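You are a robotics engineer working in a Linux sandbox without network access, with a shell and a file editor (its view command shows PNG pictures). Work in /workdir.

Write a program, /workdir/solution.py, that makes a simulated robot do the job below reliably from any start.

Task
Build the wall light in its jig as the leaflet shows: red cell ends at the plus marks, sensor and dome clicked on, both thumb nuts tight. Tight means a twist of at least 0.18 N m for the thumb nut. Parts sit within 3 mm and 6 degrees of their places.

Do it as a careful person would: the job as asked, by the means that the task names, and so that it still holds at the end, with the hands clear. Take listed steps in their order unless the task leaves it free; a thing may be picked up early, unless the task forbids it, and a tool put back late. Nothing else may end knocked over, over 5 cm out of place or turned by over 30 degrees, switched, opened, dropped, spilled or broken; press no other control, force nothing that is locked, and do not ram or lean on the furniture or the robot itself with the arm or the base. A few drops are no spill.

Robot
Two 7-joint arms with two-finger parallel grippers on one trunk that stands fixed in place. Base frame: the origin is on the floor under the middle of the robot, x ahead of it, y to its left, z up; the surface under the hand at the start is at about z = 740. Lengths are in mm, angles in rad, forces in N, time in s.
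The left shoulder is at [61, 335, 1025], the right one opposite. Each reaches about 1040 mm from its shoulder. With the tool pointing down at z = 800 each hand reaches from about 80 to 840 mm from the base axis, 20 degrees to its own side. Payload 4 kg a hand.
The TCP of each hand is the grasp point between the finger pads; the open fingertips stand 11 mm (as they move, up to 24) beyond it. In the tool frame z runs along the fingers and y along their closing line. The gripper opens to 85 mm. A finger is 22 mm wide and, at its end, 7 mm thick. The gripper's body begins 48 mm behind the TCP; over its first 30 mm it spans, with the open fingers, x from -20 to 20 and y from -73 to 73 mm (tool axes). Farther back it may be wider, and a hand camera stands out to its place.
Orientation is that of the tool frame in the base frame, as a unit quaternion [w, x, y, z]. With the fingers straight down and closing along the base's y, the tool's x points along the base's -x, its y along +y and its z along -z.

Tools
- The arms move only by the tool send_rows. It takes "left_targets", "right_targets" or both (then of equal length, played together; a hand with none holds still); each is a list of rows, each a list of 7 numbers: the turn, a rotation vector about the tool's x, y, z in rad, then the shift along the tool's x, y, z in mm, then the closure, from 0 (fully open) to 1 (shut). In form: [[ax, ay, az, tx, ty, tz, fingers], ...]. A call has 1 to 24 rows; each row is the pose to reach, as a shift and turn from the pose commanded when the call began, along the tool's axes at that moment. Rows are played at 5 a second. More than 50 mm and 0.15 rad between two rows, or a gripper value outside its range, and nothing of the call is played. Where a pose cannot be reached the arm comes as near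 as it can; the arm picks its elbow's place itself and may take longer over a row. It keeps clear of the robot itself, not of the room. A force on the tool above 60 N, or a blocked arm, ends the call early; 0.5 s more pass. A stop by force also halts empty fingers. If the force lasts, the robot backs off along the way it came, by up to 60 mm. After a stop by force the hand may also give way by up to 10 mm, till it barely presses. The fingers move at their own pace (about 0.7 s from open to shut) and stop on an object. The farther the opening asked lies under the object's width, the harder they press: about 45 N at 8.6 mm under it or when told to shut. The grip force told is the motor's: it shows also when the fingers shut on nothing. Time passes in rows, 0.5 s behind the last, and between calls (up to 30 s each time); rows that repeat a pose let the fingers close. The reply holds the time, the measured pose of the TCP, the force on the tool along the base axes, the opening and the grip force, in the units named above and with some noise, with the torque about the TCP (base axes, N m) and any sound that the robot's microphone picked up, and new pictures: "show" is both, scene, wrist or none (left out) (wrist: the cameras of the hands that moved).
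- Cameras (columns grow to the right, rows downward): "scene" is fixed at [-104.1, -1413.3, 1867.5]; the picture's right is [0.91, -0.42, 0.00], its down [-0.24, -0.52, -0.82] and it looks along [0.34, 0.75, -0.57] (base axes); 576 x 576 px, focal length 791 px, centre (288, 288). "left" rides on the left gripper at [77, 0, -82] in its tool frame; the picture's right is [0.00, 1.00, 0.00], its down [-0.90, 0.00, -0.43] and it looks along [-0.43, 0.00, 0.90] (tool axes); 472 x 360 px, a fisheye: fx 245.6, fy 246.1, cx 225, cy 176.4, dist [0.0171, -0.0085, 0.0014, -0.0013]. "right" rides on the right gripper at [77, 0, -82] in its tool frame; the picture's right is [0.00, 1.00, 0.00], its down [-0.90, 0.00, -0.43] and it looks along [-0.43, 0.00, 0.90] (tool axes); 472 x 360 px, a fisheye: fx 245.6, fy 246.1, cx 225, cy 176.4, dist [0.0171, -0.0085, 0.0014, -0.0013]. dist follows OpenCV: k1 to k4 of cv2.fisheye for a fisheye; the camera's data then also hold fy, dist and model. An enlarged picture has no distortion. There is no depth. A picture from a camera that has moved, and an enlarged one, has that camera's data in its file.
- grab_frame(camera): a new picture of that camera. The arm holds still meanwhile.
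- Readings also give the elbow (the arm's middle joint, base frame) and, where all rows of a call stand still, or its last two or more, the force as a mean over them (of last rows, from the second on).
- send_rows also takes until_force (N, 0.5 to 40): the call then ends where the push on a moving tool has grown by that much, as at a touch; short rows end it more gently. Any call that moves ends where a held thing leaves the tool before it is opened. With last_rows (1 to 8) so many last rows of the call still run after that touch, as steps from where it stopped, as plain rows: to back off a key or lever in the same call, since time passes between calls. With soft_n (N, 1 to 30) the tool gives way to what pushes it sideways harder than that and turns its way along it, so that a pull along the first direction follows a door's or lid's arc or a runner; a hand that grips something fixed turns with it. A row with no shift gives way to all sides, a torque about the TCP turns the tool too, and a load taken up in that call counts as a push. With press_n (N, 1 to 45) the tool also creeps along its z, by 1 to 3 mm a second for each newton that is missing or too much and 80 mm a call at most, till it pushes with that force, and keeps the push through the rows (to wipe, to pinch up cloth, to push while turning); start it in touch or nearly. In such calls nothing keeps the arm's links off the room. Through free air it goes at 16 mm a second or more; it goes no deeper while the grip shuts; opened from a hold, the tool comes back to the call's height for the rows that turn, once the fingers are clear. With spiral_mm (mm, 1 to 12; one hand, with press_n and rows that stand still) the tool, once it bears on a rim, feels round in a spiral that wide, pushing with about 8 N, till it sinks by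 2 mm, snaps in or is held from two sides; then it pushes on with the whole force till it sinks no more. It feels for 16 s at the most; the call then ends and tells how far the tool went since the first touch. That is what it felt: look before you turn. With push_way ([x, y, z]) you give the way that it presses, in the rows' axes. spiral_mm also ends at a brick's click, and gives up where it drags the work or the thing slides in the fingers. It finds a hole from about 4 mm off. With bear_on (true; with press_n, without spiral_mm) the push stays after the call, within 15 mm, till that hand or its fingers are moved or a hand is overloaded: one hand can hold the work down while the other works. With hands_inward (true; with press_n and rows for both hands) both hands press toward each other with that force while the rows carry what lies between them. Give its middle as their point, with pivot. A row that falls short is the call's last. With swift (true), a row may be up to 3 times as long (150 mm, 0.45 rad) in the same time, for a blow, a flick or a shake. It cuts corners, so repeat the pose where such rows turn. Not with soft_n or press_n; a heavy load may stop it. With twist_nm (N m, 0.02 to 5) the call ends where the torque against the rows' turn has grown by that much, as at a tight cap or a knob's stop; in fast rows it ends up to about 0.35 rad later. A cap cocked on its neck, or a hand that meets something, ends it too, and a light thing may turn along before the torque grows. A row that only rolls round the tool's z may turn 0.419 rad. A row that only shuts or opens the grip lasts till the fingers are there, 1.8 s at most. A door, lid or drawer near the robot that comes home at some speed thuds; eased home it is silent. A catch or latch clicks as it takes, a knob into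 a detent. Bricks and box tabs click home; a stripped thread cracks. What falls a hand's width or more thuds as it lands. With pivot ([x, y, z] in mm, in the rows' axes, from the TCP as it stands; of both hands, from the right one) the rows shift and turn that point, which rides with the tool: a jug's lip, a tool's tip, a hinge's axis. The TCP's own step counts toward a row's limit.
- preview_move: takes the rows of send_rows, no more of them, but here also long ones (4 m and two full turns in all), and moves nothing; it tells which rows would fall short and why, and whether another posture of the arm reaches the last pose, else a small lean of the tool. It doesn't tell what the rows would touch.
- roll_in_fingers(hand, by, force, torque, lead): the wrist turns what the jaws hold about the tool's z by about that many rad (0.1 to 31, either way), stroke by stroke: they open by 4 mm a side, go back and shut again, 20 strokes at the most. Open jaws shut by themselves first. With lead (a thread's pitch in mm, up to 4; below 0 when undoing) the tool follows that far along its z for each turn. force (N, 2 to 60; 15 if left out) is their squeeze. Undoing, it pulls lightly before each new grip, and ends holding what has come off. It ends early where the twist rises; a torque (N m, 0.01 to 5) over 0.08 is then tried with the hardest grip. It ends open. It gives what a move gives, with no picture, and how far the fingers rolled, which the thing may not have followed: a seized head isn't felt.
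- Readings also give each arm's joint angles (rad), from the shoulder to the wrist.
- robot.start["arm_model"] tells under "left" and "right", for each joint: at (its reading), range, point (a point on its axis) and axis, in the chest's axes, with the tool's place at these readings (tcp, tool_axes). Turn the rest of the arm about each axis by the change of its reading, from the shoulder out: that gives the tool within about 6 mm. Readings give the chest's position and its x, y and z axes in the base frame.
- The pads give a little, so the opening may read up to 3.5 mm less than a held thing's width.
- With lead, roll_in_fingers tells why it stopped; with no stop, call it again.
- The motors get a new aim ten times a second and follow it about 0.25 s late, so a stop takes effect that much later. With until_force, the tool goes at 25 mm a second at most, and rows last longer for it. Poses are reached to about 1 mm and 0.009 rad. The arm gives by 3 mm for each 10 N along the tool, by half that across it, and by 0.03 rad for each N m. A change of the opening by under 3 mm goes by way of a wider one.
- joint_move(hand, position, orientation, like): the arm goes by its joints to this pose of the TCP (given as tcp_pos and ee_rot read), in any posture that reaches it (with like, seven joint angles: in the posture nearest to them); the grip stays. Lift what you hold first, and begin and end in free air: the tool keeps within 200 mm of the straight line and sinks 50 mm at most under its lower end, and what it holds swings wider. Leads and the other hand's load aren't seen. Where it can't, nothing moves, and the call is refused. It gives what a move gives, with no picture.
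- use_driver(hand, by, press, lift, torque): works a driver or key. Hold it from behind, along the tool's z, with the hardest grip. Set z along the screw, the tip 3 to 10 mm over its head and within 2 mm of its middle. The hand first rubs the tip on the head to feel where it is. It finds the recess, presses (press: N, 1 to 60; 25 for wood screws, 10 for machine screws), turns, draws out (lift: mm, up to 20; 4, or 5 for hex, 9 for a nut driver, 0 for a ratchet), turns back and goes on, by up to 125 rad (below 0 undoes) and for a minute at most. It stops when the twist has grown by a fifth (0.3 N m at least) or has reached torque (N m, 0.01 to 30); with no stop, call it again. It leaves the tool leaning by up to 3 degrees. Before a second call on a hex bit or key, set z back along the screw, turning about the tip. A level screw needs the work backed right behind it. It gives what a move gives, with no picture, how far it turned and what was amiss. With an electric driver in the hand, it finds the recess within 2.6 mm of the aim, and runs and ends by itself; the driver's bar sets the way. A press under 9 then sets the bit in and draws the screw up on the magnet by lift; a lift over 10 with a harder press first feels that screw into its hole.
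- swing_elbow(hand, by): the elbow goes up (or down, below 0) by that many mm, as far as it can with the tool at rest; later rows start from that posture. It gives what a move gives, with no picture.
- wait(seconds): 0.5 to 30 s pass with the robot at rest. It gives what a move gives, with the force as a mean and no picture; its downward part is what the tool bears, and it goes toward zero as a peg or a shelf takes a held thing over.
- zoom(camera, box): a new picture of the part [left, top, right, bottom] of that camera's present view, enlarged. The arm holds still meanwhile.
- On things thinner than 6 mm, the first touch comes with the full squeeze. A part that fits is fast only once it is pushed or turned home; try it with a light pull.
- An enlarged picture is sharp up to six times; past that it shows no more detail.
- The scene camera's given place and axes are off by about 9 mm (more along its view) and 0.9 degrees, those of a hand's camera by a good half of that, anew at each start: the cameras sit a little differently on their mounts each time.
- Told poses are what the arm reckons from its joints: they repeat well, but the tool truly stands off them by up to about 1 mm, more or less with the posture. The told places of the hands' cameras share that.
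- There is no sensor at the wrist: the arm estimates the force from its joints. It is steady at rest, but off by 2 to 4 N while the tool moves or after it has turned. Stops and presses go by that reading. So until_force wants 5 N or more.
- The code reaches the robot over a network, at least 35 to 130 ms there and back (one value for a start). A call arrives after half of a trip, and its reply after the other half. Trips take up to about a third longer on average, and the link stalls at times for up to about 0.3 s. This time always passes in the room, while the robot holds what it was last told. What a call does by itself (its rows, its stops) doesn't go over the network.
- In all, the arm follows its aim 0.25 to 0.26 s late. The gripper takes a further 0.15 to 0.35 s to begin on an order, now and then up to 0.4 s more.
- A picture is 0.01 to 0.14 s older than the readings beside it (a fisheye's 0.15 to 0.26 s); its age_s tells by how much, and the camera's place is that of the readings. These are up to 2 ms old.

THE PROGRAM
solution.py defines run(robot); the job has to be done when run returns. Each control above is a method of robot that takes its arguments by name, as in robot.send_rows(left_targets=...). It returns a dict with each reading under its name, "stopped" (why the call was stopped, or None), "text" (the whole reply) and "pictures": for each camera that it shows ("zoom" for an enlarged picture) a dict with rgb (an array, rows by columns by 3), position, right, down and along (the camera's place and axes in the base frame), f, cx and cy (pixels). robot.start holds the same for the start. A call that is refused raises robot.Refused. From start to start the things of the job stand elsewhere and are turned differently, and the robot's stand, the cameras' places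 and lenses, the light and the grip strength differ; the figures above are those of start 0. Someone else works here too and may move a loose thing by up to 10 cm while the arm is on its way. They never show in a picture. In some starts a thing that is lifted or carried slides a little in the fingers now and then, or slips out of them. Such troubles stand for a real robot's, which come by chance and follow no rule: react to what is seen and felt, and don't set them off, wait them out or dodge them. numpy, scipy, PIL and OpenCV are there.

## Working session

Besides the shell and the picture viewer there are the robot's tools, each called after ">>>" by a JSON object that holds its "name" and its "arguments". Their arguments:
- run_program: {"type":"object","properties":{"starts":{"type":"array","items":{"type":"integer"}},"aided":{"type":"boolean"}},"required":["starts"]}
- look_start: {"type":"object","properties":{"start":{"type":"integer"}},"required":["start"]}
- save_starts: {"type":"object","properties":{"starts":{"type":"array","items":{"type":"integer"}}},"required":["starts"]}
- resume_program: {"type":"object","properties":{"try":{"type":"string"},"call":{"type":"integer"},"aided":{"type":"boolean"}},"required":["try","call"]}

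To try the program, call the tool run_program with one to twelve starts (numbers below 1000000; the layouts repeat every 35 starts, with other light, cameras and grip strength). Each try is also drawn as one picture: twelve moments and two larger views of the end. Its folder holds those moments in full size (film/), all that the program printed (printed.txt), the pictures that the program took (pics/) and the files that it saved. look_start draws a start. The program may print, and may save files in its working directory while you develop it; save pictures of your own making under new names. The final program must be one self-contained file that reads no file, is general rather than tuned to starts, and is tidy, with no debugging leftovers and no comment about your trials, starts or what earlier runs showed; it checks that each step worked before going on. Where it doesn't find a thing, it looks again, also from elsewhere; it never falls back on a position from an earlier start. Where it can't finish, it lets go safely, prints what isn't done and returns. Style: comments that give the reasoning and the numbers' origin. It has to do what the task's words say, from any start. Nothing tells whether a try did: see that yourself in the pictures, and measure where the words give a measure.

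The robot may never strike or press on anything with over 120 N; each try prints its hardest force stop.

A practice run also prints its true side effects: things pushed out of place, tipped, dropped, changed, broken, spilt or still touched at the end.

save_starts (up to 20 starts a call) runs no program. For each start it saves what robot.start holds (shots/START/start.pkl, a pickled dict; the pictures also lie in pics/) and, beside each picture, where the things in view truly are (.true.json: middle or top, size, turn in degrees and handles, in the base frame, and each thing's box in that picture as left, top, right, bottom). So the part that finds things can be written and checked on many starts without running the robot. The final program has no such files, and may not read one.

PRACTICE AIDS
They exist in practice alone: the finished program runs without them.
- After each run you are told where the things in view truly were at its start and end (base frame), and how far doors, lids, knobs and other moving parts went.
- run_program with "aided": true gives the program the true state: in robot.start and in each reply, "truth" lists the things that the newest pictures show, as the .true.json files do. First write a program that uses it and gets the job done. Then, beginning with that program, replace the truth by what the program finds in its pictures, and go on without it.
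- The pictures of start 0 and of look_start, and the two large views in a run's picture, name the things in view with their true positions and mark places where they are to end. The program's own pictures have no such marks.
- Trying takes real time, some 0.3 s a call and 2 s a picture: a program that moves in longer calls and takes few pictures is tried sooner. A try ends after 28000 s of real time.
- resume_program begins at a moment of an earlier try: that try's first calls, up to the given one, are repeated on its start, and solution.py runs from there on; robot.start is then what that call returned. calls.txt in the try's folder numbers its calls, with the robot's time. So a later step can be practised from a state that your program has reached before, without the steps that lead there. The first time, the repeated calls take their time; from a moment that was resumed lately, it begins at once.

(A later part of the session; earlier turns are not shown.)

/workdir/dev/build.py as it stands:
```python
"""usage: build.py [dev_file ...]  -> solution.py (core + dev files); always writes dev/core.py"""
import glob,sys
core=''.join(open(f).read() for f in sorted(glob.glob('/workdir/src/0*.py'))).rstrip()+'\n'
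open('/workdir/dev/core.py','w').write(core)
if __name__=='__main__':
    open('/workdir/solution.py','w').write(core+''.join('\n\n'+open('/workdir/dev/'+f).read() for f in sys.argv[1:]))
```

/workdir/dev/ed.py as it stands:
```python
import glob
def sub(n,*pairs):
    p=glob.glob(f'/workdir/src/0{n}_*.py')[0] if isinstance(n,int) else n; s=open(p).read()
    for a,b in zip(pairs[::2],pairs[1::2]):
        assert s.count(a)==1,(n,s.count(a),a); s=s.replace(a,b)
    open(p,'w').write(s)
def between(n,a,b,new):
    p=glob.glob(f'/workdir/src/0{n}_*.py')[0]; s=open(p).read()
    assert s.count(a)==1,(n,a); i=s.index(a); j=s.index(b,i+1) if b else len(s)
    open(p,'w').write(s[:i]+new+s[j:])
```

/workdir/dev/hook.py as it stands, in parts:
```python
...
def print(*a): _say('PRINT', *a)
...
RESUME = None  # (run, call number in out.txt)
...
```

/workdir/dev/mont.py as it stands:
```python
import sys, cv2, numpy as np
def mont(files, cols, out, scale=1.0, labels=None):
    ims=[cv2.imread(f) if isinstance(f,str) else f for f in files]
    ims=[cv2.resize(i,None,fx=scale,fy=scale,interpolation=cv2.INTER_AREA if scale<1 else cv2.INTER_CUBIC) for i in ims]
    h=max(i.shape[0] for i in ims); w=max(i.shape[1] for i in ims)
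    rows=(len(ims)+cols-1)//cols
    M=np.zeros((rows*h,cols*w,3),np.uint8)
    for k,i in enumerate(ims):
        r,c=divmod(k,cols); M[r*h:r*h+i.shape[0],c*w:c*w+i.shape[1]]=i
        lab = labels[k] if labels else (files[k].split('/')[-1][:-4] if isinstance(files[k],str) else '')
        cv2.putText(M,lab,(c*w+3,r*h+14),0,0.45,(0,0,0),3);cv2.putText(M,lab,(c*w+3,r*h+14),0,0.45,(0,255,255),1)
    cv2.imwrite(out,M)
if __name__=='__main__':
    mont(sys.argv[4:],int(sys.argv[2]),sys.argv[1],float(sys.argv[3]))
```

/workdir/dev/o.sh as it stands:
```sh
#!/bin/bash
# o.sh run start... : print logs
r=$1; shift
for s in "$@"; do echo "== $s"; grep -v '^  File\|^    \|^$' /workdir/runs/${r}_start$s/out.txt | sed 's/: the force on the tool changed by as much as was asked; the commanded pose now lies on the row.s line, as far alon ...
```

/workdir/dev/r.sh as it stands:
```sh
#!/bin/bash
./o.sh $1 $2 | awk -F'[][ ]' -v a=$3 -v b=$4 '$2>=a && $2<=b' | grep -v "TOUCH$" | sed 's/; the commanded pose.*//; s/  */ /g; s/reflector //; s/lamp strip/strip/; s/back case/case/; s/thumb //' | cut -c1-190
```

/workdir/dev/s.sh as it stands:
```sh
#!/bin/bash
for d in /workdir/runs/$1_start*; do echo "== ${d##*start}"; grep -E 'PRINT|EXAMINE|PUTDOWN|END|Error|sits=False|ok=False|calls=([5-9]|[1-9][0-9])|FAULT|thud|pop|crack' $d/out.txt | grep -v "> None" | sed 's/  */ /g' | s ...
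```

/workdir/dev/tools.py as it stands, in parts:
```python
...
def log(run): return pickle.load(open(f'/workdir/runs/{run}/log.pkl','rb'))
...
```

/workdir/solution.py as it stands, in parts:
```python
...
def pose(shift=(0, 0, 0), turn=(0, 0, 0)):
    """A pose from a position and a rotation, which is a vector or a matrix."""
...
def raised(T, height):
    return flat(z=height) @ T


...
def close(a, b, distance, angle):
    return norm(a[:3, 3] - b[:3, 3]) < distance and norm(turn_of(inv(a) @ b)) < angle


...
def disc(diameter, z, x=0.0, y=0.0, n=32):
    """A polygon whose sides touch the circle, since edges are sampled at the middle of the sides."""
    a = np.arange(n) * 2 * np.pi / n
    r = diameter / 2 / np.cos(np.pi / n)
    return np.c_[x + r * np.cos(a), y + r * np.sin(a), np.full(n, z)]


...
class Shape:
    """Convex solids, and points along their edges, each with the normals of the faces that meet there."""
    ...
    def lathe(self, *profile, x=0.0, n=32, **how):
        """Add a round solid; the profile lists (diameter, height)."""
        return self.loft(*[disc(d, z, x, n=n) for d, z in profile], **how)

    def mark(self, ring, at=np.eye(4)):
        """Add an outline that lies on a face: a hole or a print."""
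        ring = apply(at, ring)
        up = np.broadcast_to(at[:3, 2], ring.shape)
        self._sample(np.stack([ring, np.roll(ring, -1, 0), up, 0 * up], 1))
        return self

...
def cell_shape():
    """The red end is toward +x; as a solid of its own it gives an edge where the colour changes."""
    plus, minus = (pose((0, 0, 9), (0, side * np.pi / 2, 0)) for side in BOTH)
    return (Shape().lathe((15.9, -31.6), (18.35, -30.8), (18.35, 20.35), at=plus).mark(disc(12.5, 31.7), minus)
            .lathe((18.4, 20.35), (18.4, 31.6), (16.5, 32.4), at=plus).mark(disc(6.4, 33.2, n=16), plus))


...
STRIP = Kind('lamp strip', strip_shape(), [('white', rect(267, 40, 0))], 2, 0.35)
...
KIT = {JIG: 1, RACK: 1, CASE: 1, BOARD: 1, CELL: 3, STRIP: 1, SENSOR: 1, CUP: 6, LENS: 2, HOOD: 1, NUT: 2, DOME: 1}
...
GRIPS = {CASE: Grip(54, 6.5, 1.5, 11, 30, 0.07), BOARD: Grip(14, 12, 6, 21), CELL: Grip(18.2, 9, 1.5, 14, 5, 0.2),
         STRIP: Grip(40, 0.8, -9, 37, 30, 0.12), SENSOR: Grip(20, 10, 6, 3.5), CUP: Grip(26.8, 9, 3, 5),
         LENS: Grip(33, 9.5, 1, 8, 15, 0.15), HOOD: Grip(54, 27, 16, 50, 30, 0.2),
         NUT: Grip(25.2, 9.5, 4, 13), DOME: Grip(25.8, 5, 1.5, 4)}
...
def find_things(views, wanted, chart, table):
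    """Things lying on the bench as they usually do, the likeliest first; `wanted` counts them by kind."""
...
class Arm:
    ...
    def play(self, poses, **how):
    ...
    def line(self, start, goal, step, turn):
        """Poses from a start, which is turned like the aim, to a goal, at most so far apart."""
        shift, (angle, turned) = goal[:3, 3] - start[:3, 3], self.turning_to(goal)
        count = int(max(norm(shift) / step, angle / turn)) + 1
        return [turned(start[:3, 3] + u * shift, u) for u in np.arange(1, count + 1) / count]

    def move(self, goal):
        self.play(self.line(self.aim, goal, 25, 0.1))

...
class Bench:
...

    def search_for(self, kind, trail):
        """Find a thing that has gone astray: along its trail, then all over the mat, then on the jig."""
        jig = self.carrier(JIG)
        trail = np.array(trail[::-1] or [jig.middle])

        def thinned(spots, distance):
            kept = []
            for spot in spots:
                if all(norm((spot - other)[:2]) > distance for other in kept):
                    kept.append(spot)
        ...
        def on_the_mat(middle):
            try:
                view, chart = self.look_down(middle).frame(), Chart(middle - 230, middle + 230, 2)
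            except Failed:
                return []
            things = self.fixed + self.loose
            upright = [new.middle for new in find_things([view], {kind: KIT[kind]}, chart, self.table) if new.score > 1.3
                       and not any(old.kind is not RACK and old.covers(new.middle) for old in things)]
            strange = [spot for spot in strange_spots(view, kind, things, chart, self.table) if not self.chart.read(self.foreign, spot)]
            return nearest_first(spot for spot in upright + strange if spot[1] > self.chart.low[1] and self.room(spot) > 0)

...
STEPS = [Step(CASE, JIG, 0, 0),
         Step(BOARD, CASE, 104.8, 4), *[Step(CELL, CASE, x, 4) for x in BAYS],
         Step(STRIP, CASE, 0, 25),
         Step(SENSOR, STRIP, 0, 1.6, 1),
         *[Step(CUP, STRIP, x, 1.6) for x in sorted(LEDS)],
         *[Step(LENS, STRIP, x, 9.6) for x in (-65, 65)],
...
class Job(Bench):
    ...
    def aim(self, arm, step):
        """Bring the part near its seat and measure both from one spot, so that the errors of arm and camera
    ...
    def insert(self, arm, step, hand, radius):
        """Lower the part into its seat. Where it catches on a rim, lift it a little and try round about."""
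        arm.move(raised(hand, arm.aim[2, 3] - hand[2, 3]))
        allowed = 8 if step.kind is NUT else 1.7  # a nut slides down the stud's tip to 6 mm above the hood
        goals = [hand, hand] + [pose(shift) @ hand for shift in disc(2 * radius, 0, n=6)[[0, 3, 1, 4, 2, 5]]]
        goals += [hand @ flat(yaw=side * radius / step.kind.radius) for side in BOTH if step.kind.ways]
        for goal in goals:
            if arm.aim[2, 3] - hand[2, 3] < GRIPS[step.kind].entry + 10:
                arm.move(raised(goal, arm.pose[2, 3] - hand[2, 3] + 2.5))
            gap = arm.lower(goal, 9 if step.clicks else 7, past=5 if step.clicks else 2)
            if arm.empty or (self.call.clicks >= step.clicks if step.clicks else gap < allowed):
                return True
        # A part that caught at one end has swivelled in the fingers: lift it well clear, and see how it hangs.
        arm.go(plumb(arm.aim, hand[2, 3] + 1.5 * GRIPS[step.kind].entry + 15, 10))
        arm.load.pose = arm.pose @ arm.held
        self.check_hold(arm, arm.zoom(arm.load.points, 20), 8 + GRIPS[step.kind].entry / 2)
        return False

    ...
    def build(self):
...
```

```bash
cd /workdir/dev; python - <<'E'
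from ed import *
sub(2,"""    return (Shape().lathe((15.9, -31.6), (18.35, -30.8), (18.35, 20.35), at=plus).mark(disc(12.5, 31.7), minus)
            .lathe((18.4, 20.35), (18.4, 31.6), (16.5, 32.4), at=plus).mark(disc(6.4, 33.2, n=16), plus))""",
"""    return (Shape().lathe((15.9, -32.4), (18.35, -31.6), (18.35, 19.55), at=plus).mark(disc(12.5, 32.5), minus)
            .lathe((18.4, 19.55), (18.4, 30.8), (16.5, 31.6), at=plus).mark(disc(6.4, 32.4, n=16), plus))""")
sub(7,"""    def search_for(self, kind, trail):
""",'''    def keep_up(self, found):
        """Someone else works here too: a loose thing that shows near its place, and not in it, has been moved."""
        def matched(thing, others):
            return any(norm(other.middle - thing.middle) < 10 for other in others)
        for new in found:
            gone = [old for old in self.loose if old.kind is new.kind and close(old.pose, new.pose, 130, 4) and not matched(old, found)]
            if gone and new.score > 1.6 and not matched(new, self.fixed + self.loose):
                gone[0].pose = new.pose

    def search_for(self, kind, trail):
''',
"""            things = self.fixed + self.loose
            upright = [new.middle for new in find_things([view], {kind: KIT[kind]}, chart, self.table) if new.score > 1.3
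""","""            things = self.fixed + self.loose
            found = find_things([view], {sort: KIT[sort] for sort in (kind, *(old.kind for old in self.loose))}, chart, self.table)
            self.keep_up([new for new in found if new.kind is not kind])
            upright = [new.middle for new in found if new.kind is kind and new.score > 1.3
""")
sub(8,"""        for goal in goals:
            if arm.aim[2, 3] - hand[2, 3] < GRIPS[step.kind].entry + 10:
                arm.move(raised(goal, arm.pose[2, 3] - hand[2, 3] + 2.5))
""","""        gap = None
        for goal in goals:
            if gap and step.kind is STRIP:  # it has 0.5 mm of play on the studs' shanks: slide it over their shoulders
                arm.play(arm.line(raised(arm.aim, -1.5), raised(goal, gap - 1.5), 0.5, 0.004))
            elif gap:
                arm.move(raised(goal, gap + 2.5))
""")
E
grep "STEP 5" ../runs/026_start19/out.txt; grep -n "RESUME =" hook.py; sed -n 95,99p ../runs/026_start19/calls.txt | cut -c1-100; head -3 ../runs/026_start19/calls.txt | cut -c1-200; cat > res.sh <<'E'
#!/bin/bash
# usage: res.sh RUN_startS call [dev files]
cd /workdir/dev; r=$1; c=$2; shift 2; python build.py hook.py "$@"; sed -i "s/^RESUME = None.*/RESUME = ('$r', $c)/" ../solution.py
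E
chmod +x res.sh
```

```text
[94 173] STEP 5 lamp strip
55:RESUME = None  # (run, call number in out.txt)
95 176.8 s send_rows
96 176.9 s zoom
97 177.1 s grab_frame
98 180.7 s send_rows
99 182.7 s send_rows
1 1.6 s send_rows
2 1.6 s zoom
3 1.7 s zoom
```

```bash
cd /workdir/dev; ./res.sh 026_start19 94; cat >> ../solution.py <<'E'
del STEPS[6:]
E
```

```text
(no output)
```

>>> {"name": "resume_program", "arguments": {"try": "026_start19", "call": 94, "aided": true}}

```text
start 19: the program ran to its end; ended at 202 s after 21 calls; force stops 0; side effects: none; picture: runs/027_start19/film.png
truly, at the start (base frame, mm): back case middle [694.0, 248.0, 771.0], turned -87.0 degrees; light hood middle [696.0, -74.0, 761.0], turned -89.0 degrees; lamp strip middle [765.0, 190.0, 755.0], turned -90.0 degrees; lithium cell middle [664.0, 536.0, 749.0], turned 6.0 degrees; lithium cell middle [699.0, 455.0, 749.0], turned -151.0 degrees; lithium cell middle [625.0, 344.0, 751.0], turned -22.0 degrees; driver board middle [850.0, 473.0, 749.0], turned 177.0 degrees; reflector cup middle [507.0, -291.0, 748.0], turned 56.0 degrees; reflector cup middle [558.0, -122.0, 748.0], turned -115.0 degrees; reflector cup middle [685.0, -393.0, 748.0], turned 103.0 degrees; reflector cup middle [341.0, -85.0, 748.0], turned -131.0 degrees; reflector cup middle [886.0, -189.0, 748.0], turned -165.0 degrees; reflector cup middle [561.0, -360.0, 748.0], turned -40.0 degrees; triple lens middle [593.0, -219.0, 745.0], turned 99.0 degrees; triple lens middle [802.0, -170.0, 745.0], turned -108.0 degrees; sensor block middle [486.0, 293.0, 749.0], turned 38.0 degrees
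truly, at the end (base frame, mm): back case middle [584.0, 89.0, 777.0], turned -90.0 degrees; light hood middle [696.0, -74.0, 761.0], turned -89.0 degrees; lamp strip middle [584.0, 89.0, 774.0], turned -90.0 degrees; lithium cell middle [584.0, 171.0, 759.0], turned -90.0 degrees; lithium cell middle [584.0, 102.0, 759.0], turned -90.0 degrees; lithium cell middle [584.0, 33.0, 759.0], turned -90.0 degrees; driver board middle [584.0, -16.0, 759.0], turned 90.0 degrees; reflector cup middle [507.0, -291.0, 748.0], turned 56.0 degrees; reflector cup middle [558.0, -122.0, 748.0], turned -115.0 degrees; reflector cup middle [685.0, -393.0, 748.0], turned 103.0 degrees; reflector cup middle [341.0, -85.0, 748.0], turned -131.0 degrees; reflector cup middle [561.0, -360.0, 748.0], turned -40.0 degrees; triple lens middle [593.0, -219.0, 745.0], turned 99.0 degrees; triple lens middle [802.0, -170.0, 745.0], turned -108.0 degrees; sensor block middle [486.0, 293.0, 749.0], turned 38.0 degrees; sensor dome middle [744.0, -266.0, 749.0], turned 134.0 degrees
```

```bash
cd /workdir/dev; ./r.sh 027 19 0 146 | grep -v "stops so far" | head -40
```

```text
== 19
[2 0] STEP 5 strip
[3 177] PICK strip [766. 190. 755.] tilt=0 left cost=3.9 open=58 lean=[ 2. -0. 0.] yaw=-90
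[4 177] fit#0 v2 strip m=0.63 d=[-1.35 -0.45 -0.22] [ 0 -1 -5] z=751.8
[5 177] fit#1 v2 strip m=0.64 d=[-0.71 0.02 0.26] [0 0 1] z=751.7
[6 181] lowered err=[ 0.3 0.2 -0.3] [ 3 -2 2] F=[ 0.4 -0.5 1.1]
[8 183] fit#2 v4 strip m=0.67 d=[ 0.34 0.27 -0.51] [0 1 1] z=751.5
[8 183] gripped w=39.6 dheld=[ 0.67 0.22 -0.22] [-2 -2 -1] F=[1. 0.1 0.5]
[11 186] fit#3 v5 strip m=0.67 d=[-0.42 0.03 -0.5 ] [0 0 0] z=827.2
[11 186] fit#4 v5 strip m=0.67 d=[-0.44 0.04 -0.54] [ 3 -1 0] z=827.2
[11 186] hold d=[-0.01 0.01 0. ] [0 0 0]
[11 186] reg v6 err=[ 3.4 0.2 -0.7] -5 m=0.45
[11 186] carrier d=[-0.05 0.11 0. ] [ 0 0 -1] m=0.40
[13 190] lowered err=[ 0.8 -0.1 21.4] [-2 -1 6] F=[-2.2 0.7 2.4]
[15 192] lowered err=[ 0.7 0. 21.4] [-2 -1 6] F=[0.4 0.1 0.1]
[17 196] lowered err=[-0.4 0.4 -0.2] [-2 -1 3] F=[-2.2 -0.5 3.2]
[17 196] INSERT strip ok=True calls=6
[20 199] reg v7 err=[ 3.5 0.5 -0.4] -2 m=0.53
[20 199] carrier d=[0.04 0.11 0. ] [0 0 1] m=0.58
[20 199] fit#5 v7 strip m=0.65 d=[ 0.62 0.64 -0.03] [-1 -3 1] z=770.8
[20 199] SEAT strip shows=True sits=True off=[ 0.58 0.53 -0.03] [-1 -3 1]
[20 199] PRINT The wall light is built.
[21 202] END real 32 cpu 2
```

```bash
cd /workdir/dev; python build.py hook.py
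```

```text
(no output)
```

>>> {"name": "run_program", "arguments": {"starts": [16,20,22,24], "aided": true}}

```text
start 16: the program ran to its end; ended at 881 s after 301 calls; force stops 0; side effects: none; picture: runs/028_start16/film.png
truly, at the start (base frame, mm): back case middle [646.0, 240.0, 771.0], turned -88.0 degrees; light hood middle [633.0, -125.0, 761.0], turned -90.0 degrees; lamp strip middle [715.0, 140.0, 755.0], turned -90.0 degrees; lithium cell middle [459.0, 456.0, 749.0], turned 161.0 degrees; lithium cell middle [390.0, 185.0, 749.0], turned 69.0 degrees; lithium cell middle [472.0, 212.0, 749.0], turned 47.0 degrees; driver board middle [675.0, 499.0, 749.0], turned 21.0 degrees; reflector cup middle [465.0, -370.0, 748.0], turned 142.0 degrees; reflector cup middle [810.0, -275.0, 748.0], turned -163.0 degrees; reflector cup middle [705.0, -231.0, 748.0], turned -179.0 degrees; reflector cup middle [411.0, 16.0, 748.0], turned 12.0 degrees; reflector cup middle [461.0, -176.0, 748.0], turned -148.0 degrees; reflector cup middle [648.0, -304.0, 748.0], turned -32.0 degrees; triple lens middle [709.0, -94.0, 745.0], turned -100.0 degrees; triple lens middle [640.0, -430.0, 745.0], turned 96.0 degrees; sensor block middle [448.0, 129.0, 749.0], turned -137.0 degrees
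truly, at the end (base frame, mm): back case middle [533.0, 40.0, 777.0], turned -90.0 degrees; light hood middle [533.0, 40.0, 779.0], turned -90.0 degrees; lamp strip middle [532.0, 40.0, 774.0], turned -90.0 degrees; lithium cell middle [532.0, 53.0, 759.0], turned -90.0 degrees; lithium cell middle [532.0, 123.0, 759.0], turned -90.0 degrees; reflector cup middle [532.0, 74.0, 781.0], turned -62.0 degrees; triple lens middle [532.0, 105.0, 786.0], turned -89.0 degrees; triple lens middle [533.0, -24.0, 786.0], turned 90.0 degrees; sensor block middle [532.0, 40.0, 782.0], turned -180.0 degrees; sensor dome middle [533.0, 40.0, 805.0], turned 5.0 degrees; thumb nut middle [532.0, 167.0, 803.0], turned -110.0 degrees; thumb nut middle [533.0, -87.0, 803.0], turned -115.0 degrees; plug block middle [593.0, -570.0, 750.0], turned -90.0 degrees; lower shell middle [513.0, -641.0, 751.0], turned -90.0 degrees; torch battery middle [598.0, -640.0, 752.0], turned -90.0 degrees

start 20: the program ran to its end; ended at 894 s after 295 calls; force stops 0; side effects: none; picture: runs/028_start20/film.png
truly, at the start (base frame, mm): back case middle [644.0, 221.0, 771.0], turned -88.0 degrees; light hood middle [633.0, -115.0, 761.0], turned -91.0 degrees; lamp strip middle [715.0, 140.0, 755.0], turned -90.0 degrees; lithium cell middle [622.0, 447.0, 749.0], turned -60.0 degrees; lithium cell middle [508.0, 314.0, 753.0], turned 0.0 degrees; lithium cell middle [517.0, 221.0, 749.0], turned 166.0 degrees; driver board middle [715.0, 424.0, 749.0], turned -7.0 degrees; reflector cup middle [364.0, -259.0, 748.0], turned 161.0 degrees; reflector cup middle [455.0, -279.0, 748.0], turned 91.0 degrees; reflector cup middle [395.0, -140.0, 748.0], turned -173.0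 degrees; reflector cup middle [587.0, -443.0, 748.0], turned 161.0 degrees; reflector cup middle [429.0, 8.0, 748.0], turned 141.0 degrees; reflector cup middle [356.0, -192.0, 748.0], turned -78.0 degrees; triple lens middle [847.0, -250.0, 745.0], turned 64.0 degrees; triple lens middle [470.0, -208.0, 745.0], turned 10.0 degrees; sensor block middle [387.0, 348.0, 749.0], turned -152.0 degrees
truly, at the end (base frame, mm): back case middle [532.0, 40.0, 777.0], turned -90.0 degrees; light hood middle [533.0, 40.0, 779.0], turned -90.0 degrees; lamp strip middle [533.0, 40.0, 774.0], turned -90.0 degrees; lithium cell middle [532.0, -15.0, 759.0], turned -90.0 degrees; lithium cell middle [532.0, 123.0, 759.0], turned -90.0 degrees; lithium cell middle [532.0, 54.0, 759.0], turned -90.0 degrees; driver board middle [533.0, -64.0, 759.0], turned -90.0 degrees; reflector cup middle [532.0, 137.0, 781.0], turned 142.0 degrees; triple lens middle [534.0, -24.0, 786.0], turned 90.0 degrees; triple lens middle [532.0, 106.0, 786.0], turned 91.0 degrees; sensor block middle [533.0, 40.0, 782.0], turned 179.0 degrees; sensor dome middle [533.0, 40.0, 805.0], turned 79.0 degrees; thumb nut middle [532.0, 167.0, 803.0], turned -14.0 degrees; thumb nut middle [533.0, -87.0, 803.0], turned 110.0 degrees; plug block middle [593.0, -570.0, 750.0], turned -90.0 degrees; lower shell middle [513.0, -641.0, 751.0], turned -90.0 degrees

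start 22: the program ran to its end; ended at 833 s after 276 calls; force stops 0; side effects: none; picture: runs/028_start22/film.png
truly, at the start (base frame, mm): back case middle [639.0, 186.0, 771.0], turned -90.0 degrees; light hood middle [609.0, -136.0, 761.0], turned 89.0 degrees; lamp strip middle [715.0, 140.0, 755.0], turned -90.0 degrees; lithium cell middle [550.0, 422.0, 749.0], turned -24.0 degrees; lithium cell middle [508.0, 314.0, 753.0], turned 0.0 degrees; lithium cell middle [283.0, 228.0, 749.0], turned -73.0 degrees; driver board middle [671.0, 449.0, 749.0], turned 24.0 degrees; reflector cup middle [429.0, 21.0, 748.0], turned 71.0 degrees; reflector cup middle [478.0, -289.0, 748.0], turned -43.0 degrees; reflector cup middle [364.0, -48.0, 748.0], turned -58.0 degrees; reflector cup middle [401.0, -115.0, 748.0], turned -40.0 degrees; reflector cup middle [540.0, -184.0, 748.0], turned 105.0 degrees; reflector cup middle [736.0, -349.0, 748.0], turned -172.0 degrees; triple lens middle [690.0, -154.0, 745.0], turned -70.0 degrees; triple lens middle [551.0, -456.0, 745.0], turned 162.0 degrees; sensor block middle [583.0, 274.0, 749.0], turned 74.0 degrees
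truly, at the end (base frame, mm): back case middle [533.0, 40.0, 777.0], turned -90.0 degrees; light hood middle [534.0, 41.0, 779.0], turned 90.0 degrees; lamp strip middle [533.0, 40.0, 774.0], turned -90.0 degrees; lithium cell middle [533.0, -16.0, 759.0], turned -90.0 degrees; lithium cell middle [533.0, 123.0, 759.0], turned -90.0 degrees; lithium cell middle [533.0, 53.0, 759.0], turned -90.0 degrees; driver board middle [532.0, -65.0, 759.0], turned 90.0 degrees; triple lens middle [534.0, 104.0, 786.0], turned -90.0 degrees; triple lens middle [533.0, -24.0, 786.0], turned 90.0 degrees; sensor dome middle [534.0, 41.0, 805.0], turned -64.0 degrees; thumb nut middle [534.0, 167.0, 803.0], turned 45.0 degrees; thumb nut middle [532.0, -87.0, 803.0], turned -103.0 degrees; plug block middle [593.0, -570.0, 750.0], turned -90.0 degrees; lower shell middle [513.0, -641.0, 751.0], turned -90.0 degrees; torch battery middle [598.0, -640.0, 752.0], turned -90.0 degrees

start 24: the program ran to its end; ended at 177 s after 93 calls; force stops 0; side effects: pressed on wallx+ with the arm or base; picture: runs/028_start24/film.png
truly, at the start (base frame, mm): back case middle [637.0, 133.0, 771.0], turned -86.0 degrees; light hood middle [626.0, -189.0, 761.0], turned -88.0 degrees; lamp strip middle [715.0, 40.0, 755.0], turned -90.0 degrees; lithium cell middle [508.0, 262.0, 753.0], turned 0.0 degrees; lithium cell middle [350.0, 224.0, 749.0], turned 82.0 degrees; lithium cell middle [440.0, 32.0, 749.0], turned -115.0 degrees; driver board middle [625.0, 361.0, 749.0], turned -52.0 degrees; reflector cup middle [393.0, -404.0, 748.0], turned 90.0 degrees; reflector cup middle [439.0, -54.0, 748.0], turned -70.0 degrees; reflector cup middle [421.0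, -220.0, 748.0], turned -13.0 degrees; reflector cup middle [453.0, -359.0, 748.0], turned 178.0 degrees; reflector cup middle [651.0, -471.0, 748.0], turned -79.0 degrees; reflector cup middle [421.0, -160.0, 748.0], turned 52.0 degrees; triple lens middle [704.0, -250.0, 745.0], turned -93.0 degrees; triple lens middle [807.0, -358.0, 745.0], turned -131.0 degrees; sensor block middle [427.0, 277.0, 749.0], turned -99.0 degrees
truly, at the end (base frame, mm): back case middle [533.0, -61.0, 777.0], turned -90.0 degrees; light hood middle [626.0, -189.0, 761.0], turned -88.0 degrees; lamp strip middle [715.0, 40.0, 755.0], turned -90.0 degrees; lithium cell middle [463.0, 236.0, 753.0], turned 1.0 degrees; lithium cell middle [533.0, -48.0, 759.0], turned -90.0 degrees; lithium cell middle [533.0, -116.0, 759.0], turned -90.0 degrees; driver board middle [533.0, -166.0, 759.0], turned -90.0 degrees; reflector cup middle [393.0, -404.0, 748.0], turned 90.0 degrees; reflector cup middle [439.0, -54.0, 748.0], turned -70.0 degrees; reflector cup middle [421.0, -220.0, 748.0], turned -13.0 degrees; reflector cup middle [453.0, -359.0, 748.0], turned 178.0 degrees; reflector cup middle [651.0, -471.0, 748.0], turned -79.0 degrees; reflector cup middle [421.0, -160.0, 748.0], turned 52.0 degrees; triple lens middle [704.0, -250.0, 745.0], turned -93.0 degrees; triple lens middle [807.0, -358.0, 745.0], turned -131.0 degrees; sensor block middle [427.0, 277.0, 749.0], turned -99.0 degrees
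```

```bash
cd /workdir/dev; ./s.sh 028 14 170
```

```text
== 16
[55 100] INSERT cell ok=True calls=8
[121 209] PRINT Trying again: the reflector cup left the fingers on the way.
[129 219] EXAMINE#0 v46 reflector cup [ 569. -251. 748.] -> [ 570.4 -251.6 748. ] tilt=0 m=0.94 cpu=1
[299 876] PRINT The wall light is built.
[301 881] END real 1456 cpu 33
== 20
[39 76] PRINT Trying again: the cell left the fingers on the way.
[47 88] EXAMINE#0 v24 cell [614. 239. 749.] -> [613.4 239.8 749.1] tilt=0 m=1.14 cpu=3
[51 100] PRINT Trying again: the fingers closed to 8 mm where the cell was.
[59 111] EXAMINE#1 v28 cell [666. 291. 749.] -> [665.7 291.3 749.1] tilt=0 m=1.17 cpu=3
[89 174] PUTDOWN [400. 110. 740.]
[293 890] PRINT The wall light is built.
[295 894] END real 1489 cpu 52
== 22
[68 125] PUTDOWN [400. 120. 740.]
[274 828] PRINT The wall light is built.
[276 833] END real 1397 cpu 34
== 24
[66 126] PUTDOWN [400. 40. 740.]
[68 134] PRINT Trying again: the left arm did not arrive: it fell short.
[68 134] PUTDOWN [400. 40. 740.]
[92 175] PRINT Giving up: a cell is nowhere to be seen. Not done: cell, lamp strip, sensor, reflector cup, reflector cup, reflector cup, reflector cup, reflector cup, ref
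[93 177] END real 182 cpu 22
```

```bash
cd /workdir/dev; ./r.sh 028 24 58 93 | grep -v "stops so far" | cut -c1-260 | head -50; python - <<'E'
from tools import log
L=log('028_start24')
for i in range(60,76):
    n,k,r=L['calls'][i-1]
    if 'left_tcp_pos' in r: print(i,n,len(k.get('left_targets',[])),r['left_tcp_pos'],r['left_joint angles'],r['left_elbow'],r['left_contact_force'])
E
```

```text
[58 110] lowered err=[0.1 0.1 0.6] [ 4 -3 -2] F=[-1.9 -0.2 3.7]
[58 110] INSERT cell ok=True calls=2
[61 113] reg v27 err=[ 0. 0.6 -0.4] 4 m=0.56
[61 113] carrier d=[-0. -0.02 0. ] [0 0 0] m=0.55
[61 113] fit#20 v27 cell m=0.70 d=[ 0.2 -0.31 0.18] [ 0 1 -2] z=750.0
[61 113] SEAT cell shows=True sits=True off=[ 0.2 -0.29 0.18] [ 0 1 -1]
[61 113] STEP 4 cell
[62 121] PICK cell [508. 261. 749.] tilt=0 left cost=16.0 open=36 lean=[ -0. -37. 0.] yaw=0
[63 121] fit#21 v28 cell m=0.73 d=[-0.1 1.26 3.98] [ 0 17 -2] z=744.0
[64 125] lowered err=[ 0. 0.5 -0.1] [ 0 -1 2] F=[ 0.7 0.2 -0.4]
[66 126] fit#22 v29 cell m=0.66 d=[-0.1 0.09 0.09] [0 0 4] z=744.1
[66 126] gripped w=18.0 dheld=[-0.18 0.07 -0.05] [0 1 2] F=[0.7 0.5 0. ]
[66 126] PUTDOWN [400. 40. 740.]
[67 132] > send_rows {} left hand out of reach, approached as far as the arm can: row 5 (row 5: joint 4 at its end (1 is at the shoulder); short by 22.0 mm and 0.0 rad)
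[68 134] > swing_elbow {'hand': 'left', 'by': 271.51229978472225} left hand out of reach, approached as far as the arm can: row 1
[68 134] elbow [ 442. 497.9 1082.1] -> [ 408.8 455.9 1222.8]
[68 134] PRINT Trying again: the left arm did not arrive: it fell short.
[68 134] PUTDOWN [400. 40. 740.]
[69 136] > send_rows {} left hand out of reach, approached as far as the arm can: row 3 (row 3: joint 4 at its end (1 is at the shoulder); short by 24.0 mm and 0.087 rad)
[70 137] > swing_elbow {'hand': 'left', 'by': 137.3257017201288} left hand out of reach, approached as far as the arm can: row 1
[70 137] elbow [ 411. 458.9 1217.9] -> [ 397.1 437. 1252. ]
[71 140] lowered err=[0.2 0.7 3.4] [ 3 -4 3] F=[0.4 1.1 0.1]
[92 175] PRINT Giving up: a cell is nowhere to be seen. Not done: cell, strip, sensor, cup, reflector cup, reflector cup, reflector cup, reflector cup, reflector cup, lens, lens, hood, dome,
[93 177] END real 182 cpu 22
60 send_rows 4 [533.7, -46.9, 818.9] [0.888, 0.932, 0.454, 1.197, -0.403, 1.096, -1.986] [279.2, 70.9, 1272.9] [-0.9, 0.2, -0.8]
62 send_rows 16 [500.0, 261.5, 823.5] [0.764, 0.634, 0.689, 2.471, 0.408, -0.531, -0.737] [247.0, 160.1, 1361.0] [-0.5, -0.4, -1.2]
64 send_rows 13 [500.7, 262.9, 773.3] [0.717, 0.826, 0.641, 2.475, 0.342, -0.707, -0.737] [299.1, 130.0, 1307.0] [0.7, 0.2, -0.4]
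65 send_rows 1 [500.7, 262.9, 773.4] [0.717, 0.826, 0.641, 2.475, 0.342, -0.707, -0.737] [299.1, 130.0, 1307.0] [0.7, 0.5, 0.0]
67 send_rows 15 [456.8, 236.0, 793.0] [-0.387, 1.449, -1.492, 2.529, -1.049, -1.773, 1.021] [442.0, 497.9, 1082.1] [0.6, -0.2, -0.4]
68 swing_elbow 0 [456.9, 235.9, 793.4] [-0.321, 1.094, -1.143, 2.532, -0.983, -1.344, 0.784] [408.8, 455.9, 1222.8] [0.1, -0.4, -1.4]
69 send_rows 13 [456.8, 235.5, 794.1] [-0.328, 1.108, -1.164, 2.531, -0.991, -1.363, 0.798] [411.0, 458.9, 1217.9] [-0.1, 0.3, -1.2]
70 swing_elbow 0 [456.9, 235.4, 794.2] [-0.283, 1.012, -1.049, 2.532, -0.955, -1.244, 0.723] [397.1, 437.0, 1252.0] [0.6, -0.4, -1.2]
71 send_rows 8 [457.0, 236.2, 773.7] [-0.34, 1.295, -1.227, 2.536, -0.944, -1.553, 0.845] [437.0, 473.0, 1145.1] [0.4, 1.1, 0.1]
72 send_rows 1 [457.0, 236.2, 773.7] [-0.34, 1.293, -1.227, 2.536, -0.944, -1.552, 0.845] [437.1, 473.0, 1146.0] [0.6, 1.1, -0.7]
73 send_rows 4 [457.2, 236.1, 818.4] [-0.401, 1.333, -1.522, 2.522, -1.133, -1.693, 1.004] [430.0, 500.1, 1129.9] [-0.2, 0.0, -0.3]
74 send_rows 5 [448.6, 242.8, 860.3] [-0.518, 1.148, -1.644, 2.442, -1.388, -1.504, 1.204] [385.0, 529.1, 1203.2] [1.1, 0.6, 0.5]
75 send_rows 3 [444.7, 253.1, 861.8] [-0.576, 1.115, -1.649, 2.423, -1.44, -1.442, 1.302] [368.2, 544.9, 1214.9] [0.0, -0.7, 1.3]
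```

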